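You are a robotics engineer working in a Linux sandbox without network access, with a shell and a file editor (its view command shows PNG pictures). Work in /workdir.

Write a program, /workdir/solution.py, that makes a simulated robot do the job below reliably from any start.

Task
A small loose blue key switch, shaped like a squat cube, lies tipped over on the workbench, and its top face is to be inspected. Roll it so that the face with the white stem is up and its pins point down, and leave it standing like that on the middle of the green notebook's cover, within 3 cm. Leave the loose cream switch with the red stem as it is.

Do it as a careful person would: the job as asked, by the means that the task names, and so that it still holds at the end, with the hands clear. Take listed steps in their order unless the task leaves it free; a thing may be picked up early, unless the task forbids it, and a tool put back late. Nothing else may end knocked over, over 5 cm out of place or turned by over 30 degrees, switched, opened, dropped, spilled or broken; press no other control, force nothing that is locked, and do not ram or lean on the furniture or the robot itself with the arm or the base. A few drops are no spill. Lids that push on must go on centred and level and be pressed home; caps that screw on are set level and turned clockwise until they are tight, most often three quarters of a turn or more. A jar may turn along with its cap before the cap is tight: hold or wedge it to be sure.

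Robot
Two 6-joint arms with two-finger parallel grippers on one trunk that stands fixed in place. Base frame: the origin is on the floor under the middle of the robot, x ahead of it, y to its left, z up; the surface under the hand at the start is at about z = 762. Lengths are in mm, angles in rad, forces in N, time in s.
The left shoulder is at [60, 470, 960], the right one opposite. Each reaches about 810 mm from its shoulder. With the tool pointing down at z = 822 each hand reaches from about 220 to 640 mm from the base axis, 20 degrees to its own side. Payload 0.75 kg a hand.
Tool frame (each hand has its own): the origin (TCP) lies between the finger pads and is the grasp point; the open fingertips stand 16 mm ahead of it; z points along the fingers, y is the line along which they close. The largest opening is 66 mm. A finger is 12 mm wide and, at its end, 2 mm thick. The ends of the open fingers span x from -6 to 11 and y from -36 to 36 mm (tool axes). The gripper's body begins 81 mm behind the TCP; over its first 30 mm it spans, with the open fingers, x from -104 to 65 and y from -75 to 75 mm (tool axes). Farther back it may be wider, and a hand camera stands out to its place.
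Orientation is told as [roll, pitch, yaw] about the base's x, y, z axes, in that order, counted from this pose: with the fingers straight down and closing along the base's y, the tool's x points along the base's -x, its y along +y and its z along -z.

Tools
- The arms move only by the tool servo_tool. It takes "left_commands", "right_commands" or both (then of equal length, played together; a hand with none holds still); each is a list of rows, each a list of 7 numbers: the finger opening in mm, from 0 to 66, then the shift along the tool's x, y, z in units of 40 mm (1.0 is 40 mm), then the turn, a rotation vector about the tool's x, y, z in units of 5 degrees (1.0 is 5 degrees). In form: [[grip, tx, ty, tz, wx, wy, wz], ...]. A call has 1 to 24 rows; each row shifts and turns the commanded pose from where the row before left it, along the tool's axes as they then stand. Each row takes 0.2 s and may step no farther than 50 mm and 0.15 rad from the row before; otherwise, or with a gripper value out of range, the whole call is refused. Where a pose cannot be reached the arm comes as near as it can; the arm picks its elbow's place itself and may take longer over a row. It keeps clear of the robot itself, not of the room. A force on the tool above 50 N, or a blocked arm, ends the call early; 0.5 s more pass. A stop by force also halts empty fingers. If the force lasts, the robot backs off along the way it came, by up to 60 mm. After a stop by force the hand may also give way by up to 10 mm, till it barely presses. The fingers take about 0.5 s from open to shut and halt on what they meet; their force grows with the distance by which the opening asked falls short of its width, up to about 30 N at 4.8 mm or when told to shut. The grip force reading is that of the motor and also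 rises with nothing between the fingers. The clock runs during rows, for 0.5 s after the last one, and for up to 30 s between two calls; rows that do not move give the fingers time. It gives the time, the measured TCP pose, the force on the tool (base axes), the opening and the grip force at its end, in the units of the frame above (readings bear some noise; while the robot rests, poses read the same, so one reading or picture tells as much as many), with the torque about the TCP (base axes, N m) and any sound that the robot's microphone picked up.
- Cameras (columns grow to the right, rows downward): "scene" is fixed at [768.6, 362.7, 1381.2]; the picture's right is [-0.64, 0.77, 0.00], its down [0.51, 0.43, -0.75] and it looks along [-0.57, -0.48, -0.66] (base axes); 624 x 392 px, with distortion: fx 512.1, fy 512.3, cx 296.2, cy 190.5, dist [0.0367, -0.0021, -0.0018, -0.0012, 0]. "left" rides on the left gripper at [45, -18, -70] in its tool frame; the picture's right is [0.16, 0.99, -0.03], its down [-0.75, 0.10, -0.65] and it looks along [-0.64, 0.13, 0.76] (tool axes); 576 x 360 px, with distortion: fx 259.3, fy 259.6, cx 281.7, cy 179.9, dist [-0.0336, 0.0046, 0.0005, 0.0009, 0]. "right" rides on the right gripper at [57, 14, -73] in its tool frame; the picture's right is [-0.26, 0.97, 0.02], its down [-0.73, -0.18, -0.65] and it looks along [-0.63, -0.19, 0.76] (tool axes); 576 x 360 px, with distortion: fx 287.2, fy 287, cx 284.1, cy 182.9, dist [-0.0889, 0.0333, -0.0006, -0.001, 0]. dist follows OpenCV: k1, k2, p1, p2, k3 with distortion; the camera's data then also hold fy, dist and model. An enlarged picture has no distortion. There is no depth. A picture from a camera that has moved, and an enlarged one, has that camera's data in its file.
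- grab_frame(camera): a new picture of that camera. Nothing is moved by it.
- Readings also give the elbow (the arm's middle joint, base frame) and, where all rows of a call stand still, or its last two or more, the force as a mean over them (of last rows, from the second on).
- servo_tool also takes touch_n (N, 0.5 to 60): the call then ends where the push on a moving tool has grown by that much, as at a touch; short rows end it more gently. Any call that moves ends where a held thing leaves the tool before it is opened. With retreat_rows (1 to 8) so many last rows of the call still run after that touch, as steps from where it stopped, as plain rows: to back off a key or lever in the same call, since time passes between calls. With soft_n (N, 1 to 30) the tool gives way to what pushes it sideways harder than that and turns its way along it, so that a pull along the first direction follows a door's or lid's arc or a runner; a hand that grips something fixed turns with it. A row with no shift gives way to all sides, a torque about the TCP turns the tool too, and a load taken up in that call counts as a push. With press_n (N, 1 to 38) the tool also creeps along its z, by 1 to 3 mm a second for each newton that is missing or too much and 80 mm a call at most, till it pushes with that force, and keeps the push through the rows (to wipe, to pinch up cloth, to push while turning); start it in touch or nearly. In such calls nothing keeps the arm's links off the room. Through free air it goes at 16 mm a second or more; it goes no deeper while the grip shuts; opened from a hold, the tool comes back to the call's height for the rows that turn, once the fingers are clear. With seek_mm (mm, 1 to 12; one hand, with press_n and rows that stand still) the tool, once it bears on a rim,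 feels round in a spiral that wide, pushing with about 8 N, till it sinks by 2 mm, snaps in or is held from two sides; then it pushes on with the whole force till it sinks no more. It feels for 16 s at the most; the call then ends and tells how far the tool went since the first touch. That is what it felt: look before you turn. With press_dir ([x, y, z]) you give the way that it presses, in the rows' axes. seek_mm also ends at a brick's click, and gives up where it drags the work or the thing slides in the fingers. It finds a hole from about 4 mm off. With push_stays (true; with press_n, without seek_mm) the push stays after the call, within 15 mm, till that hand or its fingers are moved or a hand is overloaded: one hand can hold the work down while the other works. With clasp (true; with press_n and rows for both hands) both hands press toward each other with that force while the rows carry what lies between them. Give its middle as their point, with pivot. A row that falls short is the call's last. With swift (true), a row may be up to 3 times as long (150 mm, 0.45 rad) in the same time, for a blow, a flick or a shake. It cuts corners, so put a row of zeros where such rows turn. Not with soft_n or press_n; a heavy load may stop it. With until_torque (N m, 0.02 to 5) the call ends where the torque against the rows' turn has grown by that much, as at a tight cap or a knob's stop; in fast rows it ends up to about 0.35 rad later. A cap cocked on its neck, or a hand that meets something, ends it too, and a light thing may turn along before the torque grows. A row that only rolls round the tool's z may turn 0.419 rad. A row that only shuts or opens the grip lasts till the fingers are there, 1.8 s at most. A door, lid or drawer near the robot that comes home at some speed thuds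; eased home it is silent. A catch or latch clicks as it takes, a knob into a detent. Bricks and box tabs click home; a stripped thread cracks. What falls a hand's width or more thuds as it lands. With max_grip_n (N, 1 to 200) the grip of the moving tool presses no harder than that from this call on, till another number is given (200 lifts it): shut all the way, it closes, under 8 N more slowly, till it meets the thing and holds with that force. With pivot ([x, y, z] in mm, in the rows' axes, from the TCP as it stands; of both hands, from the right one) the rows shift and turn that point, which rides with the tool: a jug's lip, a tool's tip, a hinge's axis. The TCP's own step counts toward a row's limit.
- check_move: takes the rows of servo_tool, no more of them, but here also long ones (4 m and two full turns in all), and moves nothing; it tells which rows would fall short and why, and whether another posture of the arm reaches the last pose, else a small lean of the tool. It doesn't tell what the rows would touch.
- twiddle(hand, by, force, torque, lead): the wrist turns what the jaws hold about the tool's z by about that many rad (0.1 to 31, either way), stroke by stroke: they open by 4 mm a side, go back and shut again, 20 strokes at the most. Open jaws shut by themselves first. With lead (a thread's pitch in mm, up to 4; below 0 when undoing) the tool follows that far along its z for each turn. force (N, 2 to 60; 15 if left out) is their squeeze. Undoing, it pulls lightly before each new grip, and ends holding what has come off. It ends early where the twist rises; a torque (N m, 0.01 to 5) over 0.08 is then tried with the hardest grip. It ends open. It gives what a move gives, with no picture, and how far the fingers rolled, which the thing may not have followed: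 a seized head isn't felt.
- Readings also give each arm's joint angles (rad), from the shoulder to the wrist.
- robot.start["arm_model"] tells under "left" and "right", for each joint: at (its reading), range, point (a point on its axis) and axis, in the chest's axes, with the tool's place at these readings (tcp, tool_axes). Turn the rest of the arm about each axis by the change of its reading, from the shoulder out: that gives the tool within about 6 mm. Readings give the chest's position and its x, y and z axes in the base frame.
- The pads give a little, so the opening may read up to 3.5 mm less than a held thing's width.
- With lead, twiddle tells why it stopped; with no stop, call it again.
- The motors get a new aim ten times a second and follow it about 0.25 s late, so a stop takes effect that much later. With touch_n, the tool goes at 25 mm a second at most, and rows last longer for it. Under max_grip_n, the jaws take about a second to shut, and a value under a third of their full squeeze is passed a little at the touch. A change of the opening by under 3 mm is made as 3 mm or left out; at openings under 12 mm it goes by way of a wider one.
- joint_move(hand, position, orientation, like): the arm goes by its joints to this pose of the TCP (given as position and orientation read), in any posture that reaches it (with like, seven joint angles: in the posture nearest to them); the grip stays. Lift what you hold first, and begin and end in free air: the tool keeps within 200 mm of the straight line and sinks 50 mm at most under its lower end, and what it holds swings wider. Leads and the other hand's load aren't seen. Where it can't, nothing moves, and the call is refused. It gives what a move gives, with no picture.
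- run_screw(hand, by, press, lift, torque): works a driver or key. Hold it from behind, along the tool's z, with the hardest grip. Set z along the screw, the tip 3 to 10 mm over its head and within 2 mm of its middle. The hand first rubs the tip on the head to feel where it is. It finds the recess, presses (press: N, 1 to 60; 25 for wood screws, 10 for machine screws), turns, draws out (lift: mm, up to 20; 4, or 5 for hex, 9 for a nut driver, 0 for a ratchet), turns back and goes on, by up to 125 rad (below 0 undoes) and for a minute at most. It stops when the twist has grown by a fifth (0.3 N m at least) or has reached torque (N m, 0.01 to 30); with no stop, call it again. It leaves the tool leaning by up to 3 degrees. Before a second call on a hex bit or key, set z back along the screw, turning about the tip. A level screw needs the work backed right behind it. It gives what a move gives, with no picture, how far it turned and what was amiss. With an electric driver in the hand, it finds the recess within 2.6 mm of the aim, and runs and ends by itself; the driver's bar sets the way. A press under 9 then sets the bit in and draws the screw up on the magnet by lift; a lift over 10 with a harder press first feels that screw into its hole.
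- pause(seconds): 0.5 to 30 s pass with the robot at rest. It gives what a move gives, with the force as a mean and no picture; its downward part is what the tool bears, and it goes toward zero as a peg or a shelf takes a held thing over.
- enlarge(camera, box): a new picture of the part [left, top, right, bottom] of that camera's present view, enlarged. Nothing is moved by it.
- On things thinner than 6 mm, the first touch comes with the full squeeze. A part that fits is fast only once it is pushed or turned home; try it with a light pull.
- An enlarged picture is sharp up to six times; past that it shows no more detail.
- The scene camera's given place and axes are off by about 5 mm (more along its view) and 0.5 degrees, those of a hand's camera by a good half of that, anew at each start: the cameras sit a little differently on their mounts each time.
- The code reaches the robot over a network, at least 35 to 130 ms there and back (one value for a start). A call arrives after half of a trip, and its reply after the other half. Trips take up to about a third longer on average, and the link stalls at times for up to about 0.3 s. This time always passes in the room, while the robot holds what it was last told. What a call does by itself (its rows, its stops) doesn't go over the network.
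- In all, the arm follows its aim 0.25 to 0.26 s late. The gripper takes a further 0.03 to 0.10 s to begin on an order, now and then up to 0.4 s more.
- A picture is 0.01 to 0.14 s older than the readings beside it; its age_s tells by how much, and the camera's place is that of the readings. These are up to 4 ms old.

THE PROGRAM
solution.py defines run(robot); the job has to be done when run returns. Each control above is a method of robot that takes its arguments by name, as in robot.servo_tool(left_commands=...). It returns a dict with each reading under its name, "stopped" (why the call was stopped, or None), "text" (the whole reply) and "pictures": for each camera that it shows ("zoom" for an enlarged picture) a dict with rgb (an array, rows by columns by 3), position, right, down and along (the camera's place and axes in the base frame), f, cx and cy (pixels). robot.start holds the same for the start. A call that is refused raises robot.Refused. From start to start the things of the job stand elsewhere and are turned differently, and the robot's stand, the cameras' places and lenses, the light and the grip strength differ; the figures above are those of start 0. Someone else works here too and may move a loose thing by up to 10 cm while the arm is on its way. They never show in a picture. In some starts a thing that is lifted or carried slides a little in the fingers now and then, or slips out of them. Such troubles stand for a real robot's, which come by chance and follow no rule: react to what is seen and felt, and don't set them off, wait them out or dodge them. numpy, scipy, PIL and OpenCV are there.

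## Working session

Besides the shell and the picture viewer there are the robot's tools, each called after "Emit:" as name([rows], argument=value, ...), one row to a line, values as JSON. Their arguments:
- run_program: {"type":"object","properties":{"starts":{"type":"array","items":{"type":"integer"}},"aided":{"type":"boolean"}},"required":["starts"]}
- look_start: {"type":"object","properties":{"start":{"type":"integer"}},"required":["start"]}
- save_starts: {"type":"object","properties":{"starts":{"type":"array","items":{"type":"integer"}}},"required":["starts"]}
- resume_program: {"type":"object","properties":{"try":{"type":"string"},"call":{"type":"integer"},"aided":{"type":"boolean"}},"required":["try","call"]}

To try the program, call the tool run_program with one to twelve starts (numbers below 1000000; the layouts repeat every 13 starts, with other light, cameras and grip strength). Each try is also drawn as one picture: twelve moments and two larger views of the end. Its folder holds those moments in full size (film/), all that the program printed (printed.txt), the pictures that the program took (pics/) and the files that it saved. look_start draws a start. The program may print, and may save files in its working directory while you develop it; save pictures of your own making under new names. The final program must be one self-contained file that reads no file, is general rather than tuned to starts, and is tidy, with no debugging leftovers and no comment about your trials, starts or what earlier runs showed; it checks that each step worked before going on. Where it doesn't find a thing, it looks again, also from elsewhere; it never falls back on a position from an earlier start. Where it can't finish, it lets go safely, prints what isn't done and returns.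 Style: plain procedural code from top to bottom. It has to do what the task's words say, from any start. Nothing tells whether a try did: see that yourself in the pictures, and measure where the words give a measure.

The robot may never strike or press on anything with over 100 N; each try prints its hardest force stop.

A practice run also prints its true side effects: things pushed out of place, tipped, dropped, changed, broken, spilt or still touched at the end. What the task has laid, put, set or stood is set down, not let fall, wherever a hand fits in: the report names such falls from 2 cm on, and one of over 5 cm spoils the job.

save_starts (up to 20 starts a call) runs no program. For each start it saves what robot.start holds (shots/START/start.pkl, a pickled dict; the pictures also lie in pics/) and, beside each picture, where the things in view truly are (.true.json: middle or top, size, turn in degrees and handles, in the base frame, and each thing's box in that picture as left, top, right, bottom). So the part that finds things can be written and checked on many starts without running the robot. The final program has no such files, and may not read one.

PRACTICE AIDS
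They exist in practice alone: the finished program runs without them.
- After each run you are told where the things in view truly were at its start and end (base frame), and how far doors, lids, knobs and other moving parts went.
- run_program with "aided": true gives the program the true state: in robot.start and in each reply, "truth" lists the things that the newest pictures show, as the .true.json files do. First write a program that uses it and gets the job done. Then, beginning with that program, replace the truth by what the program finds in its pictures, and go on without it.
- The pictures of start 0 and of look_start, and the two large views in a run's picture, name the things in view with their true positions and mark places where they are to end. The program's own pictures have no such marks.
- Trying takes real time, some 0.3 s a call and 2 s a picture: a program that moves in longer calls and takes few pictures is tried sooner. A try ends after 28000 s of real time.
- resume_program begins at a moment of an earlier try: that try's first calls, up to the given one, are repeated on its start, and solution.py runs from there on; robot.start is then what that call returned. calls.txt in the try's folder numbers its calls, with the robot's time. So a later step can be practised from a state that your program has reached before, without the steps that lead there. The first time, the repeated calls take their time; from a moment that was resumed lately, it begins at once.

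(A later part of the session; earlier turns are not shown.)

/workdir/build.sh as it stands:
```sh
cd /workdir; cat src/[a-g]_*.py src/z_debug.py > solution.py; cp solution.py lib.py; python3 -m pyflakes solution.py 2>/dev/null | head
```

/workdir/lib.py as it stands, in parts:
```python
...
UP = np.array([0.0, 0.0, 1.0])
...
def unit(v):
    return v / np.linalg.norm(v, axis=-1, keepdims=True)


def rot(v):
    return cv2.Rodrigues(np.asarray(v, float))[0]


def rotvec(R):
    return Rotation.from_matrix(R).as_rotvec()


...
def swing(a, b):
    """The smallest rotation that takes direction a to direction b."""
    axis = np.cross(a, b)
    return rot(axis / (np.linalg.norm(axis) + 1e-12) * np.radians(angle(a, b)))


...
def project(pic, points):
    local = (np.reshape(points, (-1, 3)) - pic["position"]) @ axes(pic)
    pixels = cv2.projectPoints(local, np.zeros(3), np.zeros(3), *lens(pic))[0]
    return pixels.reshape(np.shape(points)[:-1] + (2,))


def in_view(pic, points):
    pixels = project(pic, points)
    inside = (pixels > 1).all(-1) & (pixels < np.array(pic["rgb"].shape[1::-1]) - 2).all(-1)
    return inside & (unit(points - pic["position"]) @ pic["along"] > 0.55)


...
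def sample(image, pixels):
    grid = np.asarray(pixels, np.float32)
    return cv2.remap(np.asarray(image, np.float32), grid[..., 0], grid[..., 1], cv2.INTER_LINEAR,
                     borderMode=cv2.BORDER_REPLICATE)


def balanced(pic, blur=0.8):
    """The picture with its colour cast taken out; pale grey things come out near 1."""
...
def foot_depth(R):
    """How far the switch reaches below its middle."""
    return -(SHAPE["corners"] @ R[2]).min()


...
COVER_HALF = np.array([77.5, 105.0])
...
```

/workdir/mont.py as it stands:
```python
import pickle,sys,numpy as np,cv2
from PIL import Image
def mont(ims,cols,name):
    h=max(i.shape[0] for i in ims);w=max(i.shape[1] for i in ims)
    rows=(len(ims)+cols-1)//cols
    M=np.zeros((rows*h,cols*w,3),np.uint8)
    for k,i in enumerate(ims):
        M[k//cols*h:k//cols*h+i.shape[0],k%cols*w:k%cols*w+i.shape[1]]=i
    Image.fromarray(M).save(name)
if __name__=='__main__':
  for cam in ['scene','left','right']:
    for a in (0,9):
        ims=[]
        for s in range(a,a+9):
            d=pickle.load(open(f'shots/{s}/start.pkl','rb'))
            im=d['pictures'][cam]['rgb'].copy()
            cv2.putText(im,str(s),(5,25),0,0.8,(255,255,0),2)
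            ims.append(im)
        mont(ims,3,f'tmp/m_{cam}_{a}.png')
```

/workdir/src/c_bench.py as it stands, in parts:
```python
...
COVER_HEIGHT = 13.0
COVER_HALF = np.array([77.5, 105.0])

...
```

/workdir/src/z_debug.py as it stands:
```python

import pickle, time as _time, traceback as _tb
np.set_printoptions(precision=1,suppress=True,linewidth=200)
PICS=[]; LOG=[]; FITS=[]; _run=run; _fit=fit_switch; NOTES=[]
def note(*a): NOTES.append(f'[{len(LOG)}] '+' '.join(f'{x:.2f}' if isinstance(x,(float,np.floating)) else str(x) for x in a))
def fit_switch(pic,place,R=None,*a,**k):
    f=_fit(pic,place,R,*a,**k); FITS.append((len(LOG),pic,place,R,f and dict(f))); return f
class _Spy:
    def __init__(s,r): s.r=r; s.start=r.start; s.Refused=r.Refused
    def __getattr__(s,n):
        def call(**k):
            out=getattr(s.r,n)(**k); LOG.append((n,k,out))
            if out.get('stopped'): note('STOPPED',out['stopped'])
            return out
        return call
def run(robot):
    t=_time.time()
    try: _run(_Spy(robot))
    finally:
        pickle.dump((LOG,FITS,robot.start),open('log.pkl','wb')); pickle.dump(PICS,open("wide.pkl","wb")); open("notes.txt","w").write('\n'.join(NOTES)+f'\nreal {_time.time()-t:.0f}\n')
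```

View /workdir/tmp/a.png

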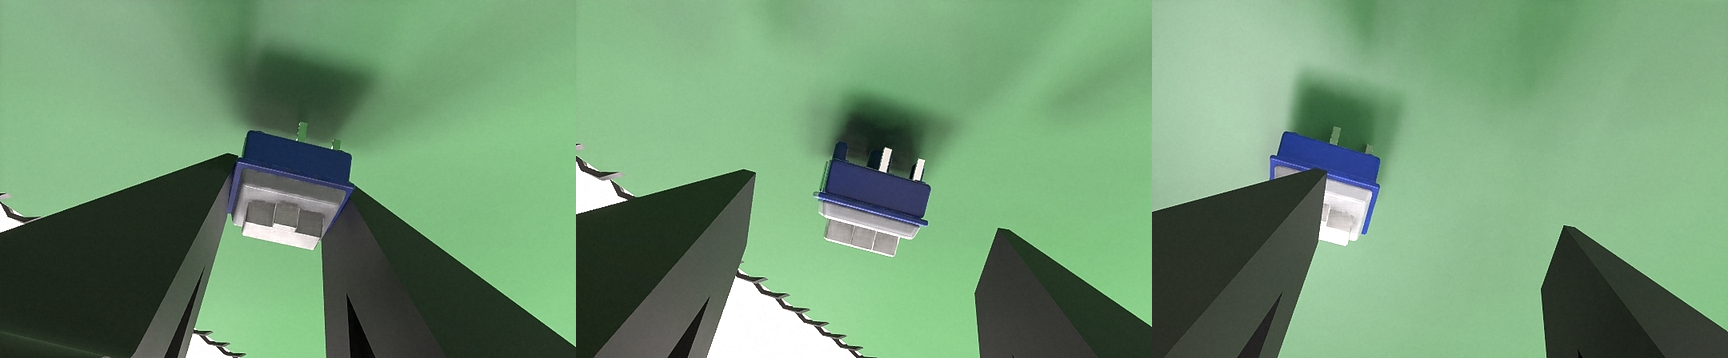

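```bash
cd /workdir && sh build.sh; cat > t5.py <<'EOF'
import pickle,sys,numpy as np,cv2,lib as V
from lib import *
from mont import mont
def outline():
    t=np.linspace(-0.9,0.9,60)[:,None]; pts=[];out=[]
    for n in np.array([[1,0],[-1,0],[0,1],[0,-1]]):
        pts.append((n+t*n[::-1])*COVER_HALF); out.append(n+0*t)
    return np.pad(np.vstack(pts),((0,0),(0,1))),np.pad(np.vstack(out),((0,0),(0,1)))
def refine_cover(pic,cover,dbg=None):
    rgb=balanced(pic,0.6); green=(rgb[...,1]>1.12*np.maximum(rgb[...,0],rgb[...,2])+0.01).astype(np.float32); pale=rgb.min(2)
    p,R=cover['p'],cover['R']; P,N=outline()
    for span in (30,20,12,6,3,3,2):
        pts,out=p+P@R.T,N@R.T
        steps=np.linspace(-span,span,41); lines=pts[:,None]+steps[:,None]*out[:,None]
        ok=in_view(pic,lines); px=project(pic,lines); g,l=sample(green,px)*ok,sample(pale,px)*ok
        k=2 if span>10 else 8
        rise=(l[:,2*k:]-l[:,:-2*k])*g[:,:-2*k]*(1-g[:,2*k:])
        best=rise.argmax(1); w=(rise.max(1)>0.15)*1.0
        slope=np.diff(l,axis=1).clip(0)**2*(np.abs(np.arange(40)+0.5-best[:,None]-k)<k+1)+1e-12
        gap=slope@((steps[1:]+steps[:-1])/2)/slope.sum(1)
        sight=pts+gap[:,None]*out-pic['position']; across=unit(np.cross(sight,np.cross(out,R[:,2]))); gaps=gap*(out*across).sum(1)
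        w*=(130/np.linalg.norm(sight,axis=1))**2
        E=np.hstack([across,np.cross(pts-p,across)]); D=np.diag([.01,.01,.03,100,100,100])*span; step=np.zeros(6)
        for _ in range(4):
            ww=w/(1+((gaps-E@step)/(0.2*span))**2); H=(E.T*ww)@E; step=np.linalg.solve(H+D,E.T@(ww*gaps))
        p,R=p+step[:3],rot(step[3:])@R
    if dbg is not None:
        for u,t in zip(project(pic,pts)[in_view(pic,pts)],(ww/(w+1e-9))[in_view(pic,pts)]): cv2.circle(dbg,(int(u[0]+.5),int(u[1]+.5)),1,(255,255,0) if t>.5 else (255,0,0),-1)
    return p,R,np.sqrt(np.diag(np.linalg.inv(H+D*.01)))*[1,1,1,57,57,57],(ww/(w+1e-9)>.5).reshape(4,-1).sum(1)
ims=[]
for d in sys.argv[1:]:
    W=pickle.load(open(d+'/wide.pkl','rb'))
    for i,w in enumerate(W):
        pic,cover,skew=w[:3]; im=pic['rgb'].copy(); p,R,sd,n=refine_cover(pic,cover,im)
        print(d[-8:],i,p,'skew',np.degrees(rotvec(swing(R[:,2],UP)@skew))[:2],'sd',sd,n,('rest skew',np.degrees(rotvec(skew))[:2],'gap',round(float((w[3]['p']-p)@R[:,2]-foot_depth(w[3]['R'])),1)) if len(w)>3 and w[3] else '')
        if i%3==1: ims.append(im)
mont(ims[:9],3,'tmp/a.png')
EOF
OMP_NUM_THREADS=1 python3 t5.py runs/009_* | sed 's/array//g'
```

```text
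9_start2 0 [ 423.5 -328.6  768.9] skew [ 0.4 -1.1] sd [1.1 1.  0.3 0.4 0.5 0.5] [ 0 36 38 35] 
9_start2 1 [ 423.5 -328.6  768.6] skew [ 0.4 -1. ] sd [1.3 1.  0.3 0.4 0.6 0.5] [ 0 34 38 30] 
9_start2 2 [ 427.7 -334.1  768.7] skew [ 0.3 -1. ] sd [1.4 0.9 0.3 0.4 0.6 0.6] [ 0 45 38 30] ('rest skew', ([ 0.3, -0.4]), 'gap', 0.8)
9_start2 3 [ 427.  -334.9  768.4] skew [ 0.3 -1.1] sd [1.1 1.  0.3 0.4 0.5 0.4] [ 0 34 39 38] 
9_start2 4 [ 427.  -334.5  768.7] skew [ 0.4 -1. ] sd [1.2 1.  0.3 0.4 0.5 0.5] [ 0 33 39 34] 
9_start2 5 [ 430.1 -339.7  768.9] skew [ 0.3 -1.1] sd [1.7 0.9 0.3 0.4 0.8 0.6] [ 0 43 40 25] ('rest skew', ([ 0.1, -0.8]), 'gap', 0.7)
9_start2 6 [ 429.4 -340.1  768.7] skew [ 0.3 -1.2] sd [1.1 1.  0.3 0.4 0.5 0.5] [ 0 36 38 36] 
9_start2 7 [ 429.6 -340.1  768.6] skew [ 0.3 -1. ] sd [1.3 1.  0.3 0.4 0.6 0.5] [ 0 33 40 32] 
9_start2 8 [ 431.8 -344.5  768.5] skew [ 0.3 -1. ] sd [1.6 0.9 0.3 0.4 0.7 0.6] [ 0 45 40 28] ('rest skew', ([-0.4, -0.1]), 'gap', -1.4)
9_start3 0 [399. -32. 764.] skew [ 4.5 -2. ] sd [1.8 0.7 0.4 0.4 0.5 0.4] [32 14  0 26] 
9_start3 1 [397.4 -31.1 764.5] skew [ 4.9 -1.6] sd [2.  0.8 0.4 0.5 0.5 0.4] [33 12  0 24] 
9_start3 2 [397.3 -35.6 765.5] skew [ 4.4 -1.9] sd [1.6 0.7 0.5 0.6 0.5 0.3] [34 16  0 28] ('rest skew', ([ 5.4, -1.3]), 'gap', 4.6)
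9_start3 3 [391.2 -24.6 760.6] skew [ 2.8 -4. ] sd [18.8 20.1 10.3 28.  18.2  0.7] [33 18  1  0] 
9_start3 4 [396.6 -27.8 761.4] skew [ 3.2 -4.1] sd [61.2 46.  11.2 27.9 18.2  0.8] [32 19  0  0] 
9_start3 5 [386.4 -33.7 759.7] skew [-0.9 -1.6] sd [1.9 4.3 0.4 3.3 2.3 0.5] [26 17 12  0] ('rest skew', ([-1.1, -1.2]), 'gap', 6.2)
9_start3 6 [393.6 -38.9 764.9] skew [-0.9 -3.3] sd [1.3 2.4 0.4 0.8 0.5 1. ] [32  0 21 36] 
9_start3 7 [393.6 -39.  764.8] skew [-1.  -3.2] sd [2.  3.4 0.5 1.2 0.5 1.5] [32  0 16 33] 
9_start3 8 [407.2 -39.9 764. ] skew [ 0.1 -4.3] sd [0.8 0.9 0.4 0.3 0.5 0.6] [36  2 35 14] ('rest skew', ([-1.5, -2.1]), 'gap', 0.9)
```

View /workdir/tmp/a.png

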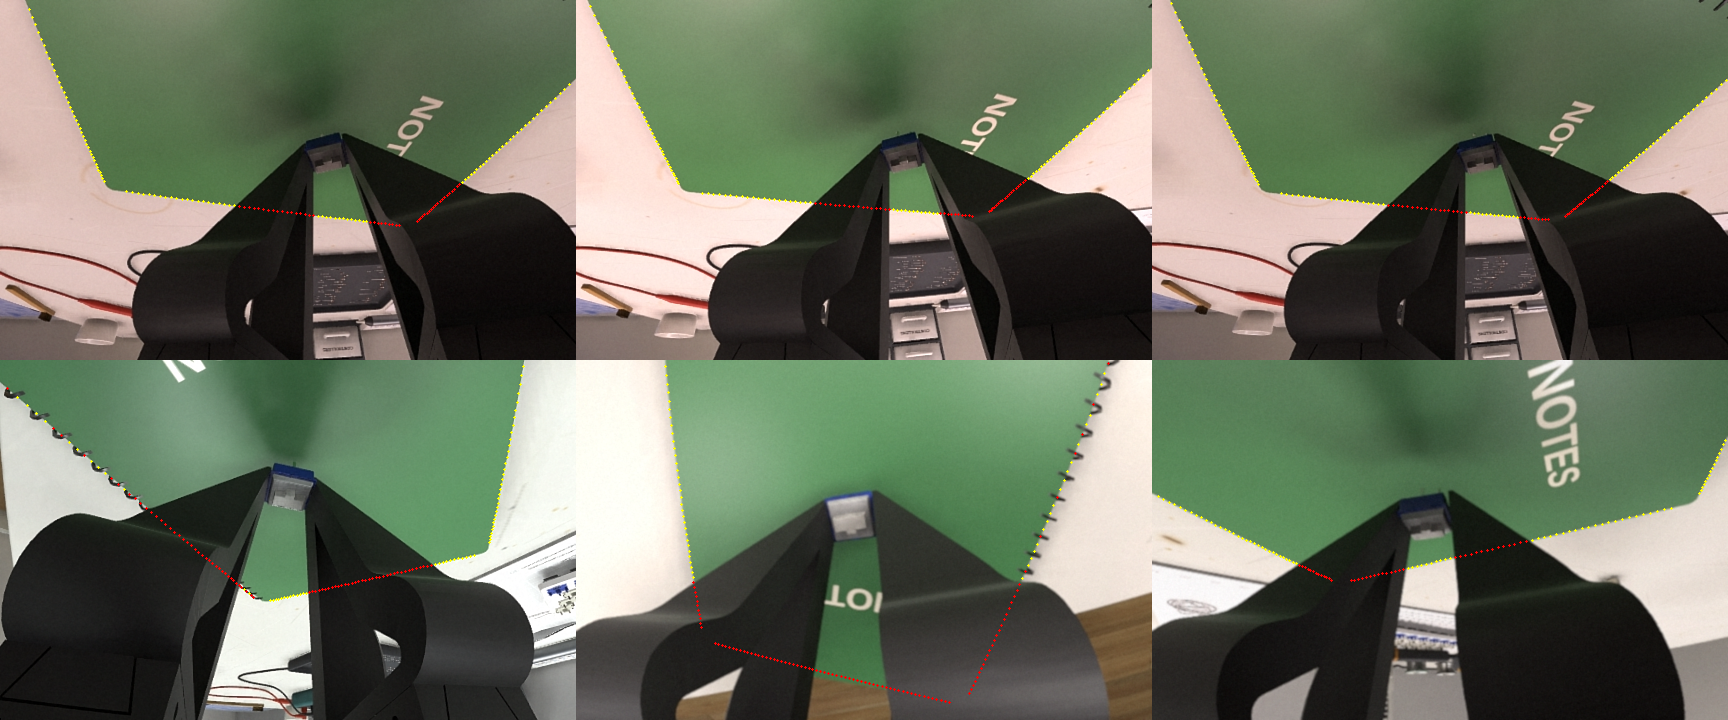

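```bash
cd /workdir && sed -i 's/COVER_HALF = np.array(\[77.5, 105.0\])/COVER_HALF = np.array([74.0, 105.0])  # A5/' src/c_bench.py && sh build.sh && OMP_NUM_THREADS=1 python3 t5.py runs/009_start3 | sed 's/array//g'; grep -n 'down\|align' runs/009_start3/notes.txt | cut -c1-70 | tail -32
```

```text
9_start3 0 [390.7 -27.3 769.1] skew [ 4.8 -1.6] sd [1.9 0.8 0.4 0.5 0.6 0.4] [30 12  0 25] 
9_start3 1 [393.  -27.9 768.5] skew [ 4.6 -2. ] sd [1.7 0.7 0.4 0.4 0.4 0.4] [32 13  0 23] 
9_start3 2 [389.  -30.4 770.3] skew [ 4.7 -1.5] sd [2.8 1.2 0.6 0.7 0.7 0.4] [32  8  0 29] ('rest skew', ([ 5.4, -1.3]), 'gap', -0.1)
9_start3 3 [395.9 -29.2 766.1] skew [ 2.  -3.5] sd [14.9 19.4  8.2 26.3 17.1  0.7] [30 21  2  0] 
9_start3 4 [395.9 -29.2 766.2] skew [ 2.3 -3.5] sd [61.1 45.5  9.7 28.2 18.4  0.8] [31 18  0  0] 
9_start3 5 [391.9 -37.1 765.1] skew [-0.7 -1.8] sd [1.7 4.5 0.4 3.7 2.5 0.5] [24 18 11  0] ('rest skew', ([-1.1, -1.2]), 'gap', 0.8)
9_start3 6 [395.5 -35.9 764.8] skew [-0.9 -3.3] sd [1.2 2.4 0.3 0.8 0.5 1. ] [32  0 22 38] 
9_start3 7 [395.5 -36.1 764.8] skew [-1.  -3.2] sd [1.8 3.2 0.4 1.1 0.5 1.5] [32  0 17 36] 
9_start3 8 [405.5 -41.6 764.4] skew [-1.1 -2.8] sd [0.7 1.  0.3 0.3 0.5 0.6] [35  3 34 27] ('rest skew', ([-1.5, -2.1]), 'gap', 0.7)
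7:[10] align [ -7.4 -13.5  -7.1] bench 750.97 cover [391.6 -33.1 764. 
18:[31] down 10.00 lag [ 0.6 -0.  -1. ] F [3.9, -5.0, 5.0] scene None
19:[33] down 8.00 lag [-0.6  0.1 -1. ] F [6.4, -8.9, 3.6] scene None
20:[35] down 6.00 lag [ 1.1 -0.8  0.7] F [-11.5, 18.1, 3.1] scene None
21:[37] down 4.00 lag [ 0.1 -1.7  1.2] F [-1.0, 1.2, 3.5] scene None
22:[39] down 2.00 lag [ 0.  -1.6  2.9] F [5.4, -7.2, 6.1] scene None
23:[41] down 0.00 lag [ 1.3 -2.2  4.8] F [5.5, -11.7, 9.0] scene None
24:[43] down -2.00 lag [ 1.8 -2.2  6.8] F [-3.4, 3.6, 8.5] scene None
34:[59] align [5.1 7.1 0.6] bench 756.12 cover [394.3 -31.7 769.1]
45:[80] down 10.00 lag [-1.3 -1.2 -1.1] F [-10.7, -17.3, 2.5] scene No
46:[82] down 8.00 lag [-0.2  0.3  0.8] F [1.8, 2.8, 3.1] scene None
47:[84] down 6.00 lag [-0.3 -0.  -0.2] F [2.4, 3.0, 4.0] scene (array(
48:[86] down 4.00 lag [-0.5  0.1  0.7] F [1.6, 3.4, 5.1] scene None
49:[88] down 2.00 lag [-0.2  0.4  0.7] F [2.6, 2.1, 4.2] scene None
50:[90] down 0.00 lag [-1.4  0.1 -1.4] F [-3.3, -4.9, 4.0] scene None
51:[92] down -2.00 lag [-1.3  0.3  0.6] F [-2.6, -4.1, 4.7] scene None
52:[94] down -4.00 lag [-0.   0.6 -0.1] F [3.9, 6.9, 5.4] scene None
53:[96] down -6.00 lag [0.3 1.  1.8] F [1.2, 3.2, 5.6] scene None
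54:[98] down -8.00 lag [0.4 0.9 3.8] F [-3.9, -3.2, 7.2] scene None
55:[100] down -10.00 lag [1.  1.9 5.6] F [1.4, 2.2, 7.4] scene None
56:[102] down -12.00 lag [1.6 2.9 7.9] F [-3.5, -5.1, 9.1] scene None
66:[118] align [-0.1 -2.5 -1.1] bench 755.02 cover [393.9 -39.4 768. ]
77:[139] down 10.00 lag [ 0.  -0.7 -0.9] F [-1.9, 0.0, 5.2] scene None
78:[141] down 8.00 lag [0.9 0.1 0.4] F [-1.6, -3.4, 3.5] scene None
79:[143] down 6.00 lag [-1.7  0.9 -1. ] F [-7.8, -10.3, 3.3] scene Non
80:[145] down 4.00 lag [ 2.  -1.1 -0.5] F [-6.0, -7.2, 4.7] scene None
81:[147] down 2.00 lag [ 0.8 -0.9 -1. ] F [4.3, 3.8, 4.4] scene None
82:[149] down 0.00 lag [ 0.2 -1.3 -0.9] F [-6.7, -8.6, 4.8] scene None
83:[151] down -2.00 lag [0.  0.9 1.2] F [-9.4, -12.0, 7.2] scene None
84:[153] down -4.00 lag [0.6 1.8 3. ] F [2.9, 2.7, 7.7] scene None
85:[155] down -6.00 lag [1.1 2.3 5.1] F [-0.1, 2.3, 8.8] scene None
86:[157] down -8.00 lag [3.3 2.6 6.9] F [-4.3, -0.9, 9.8] scene None
```

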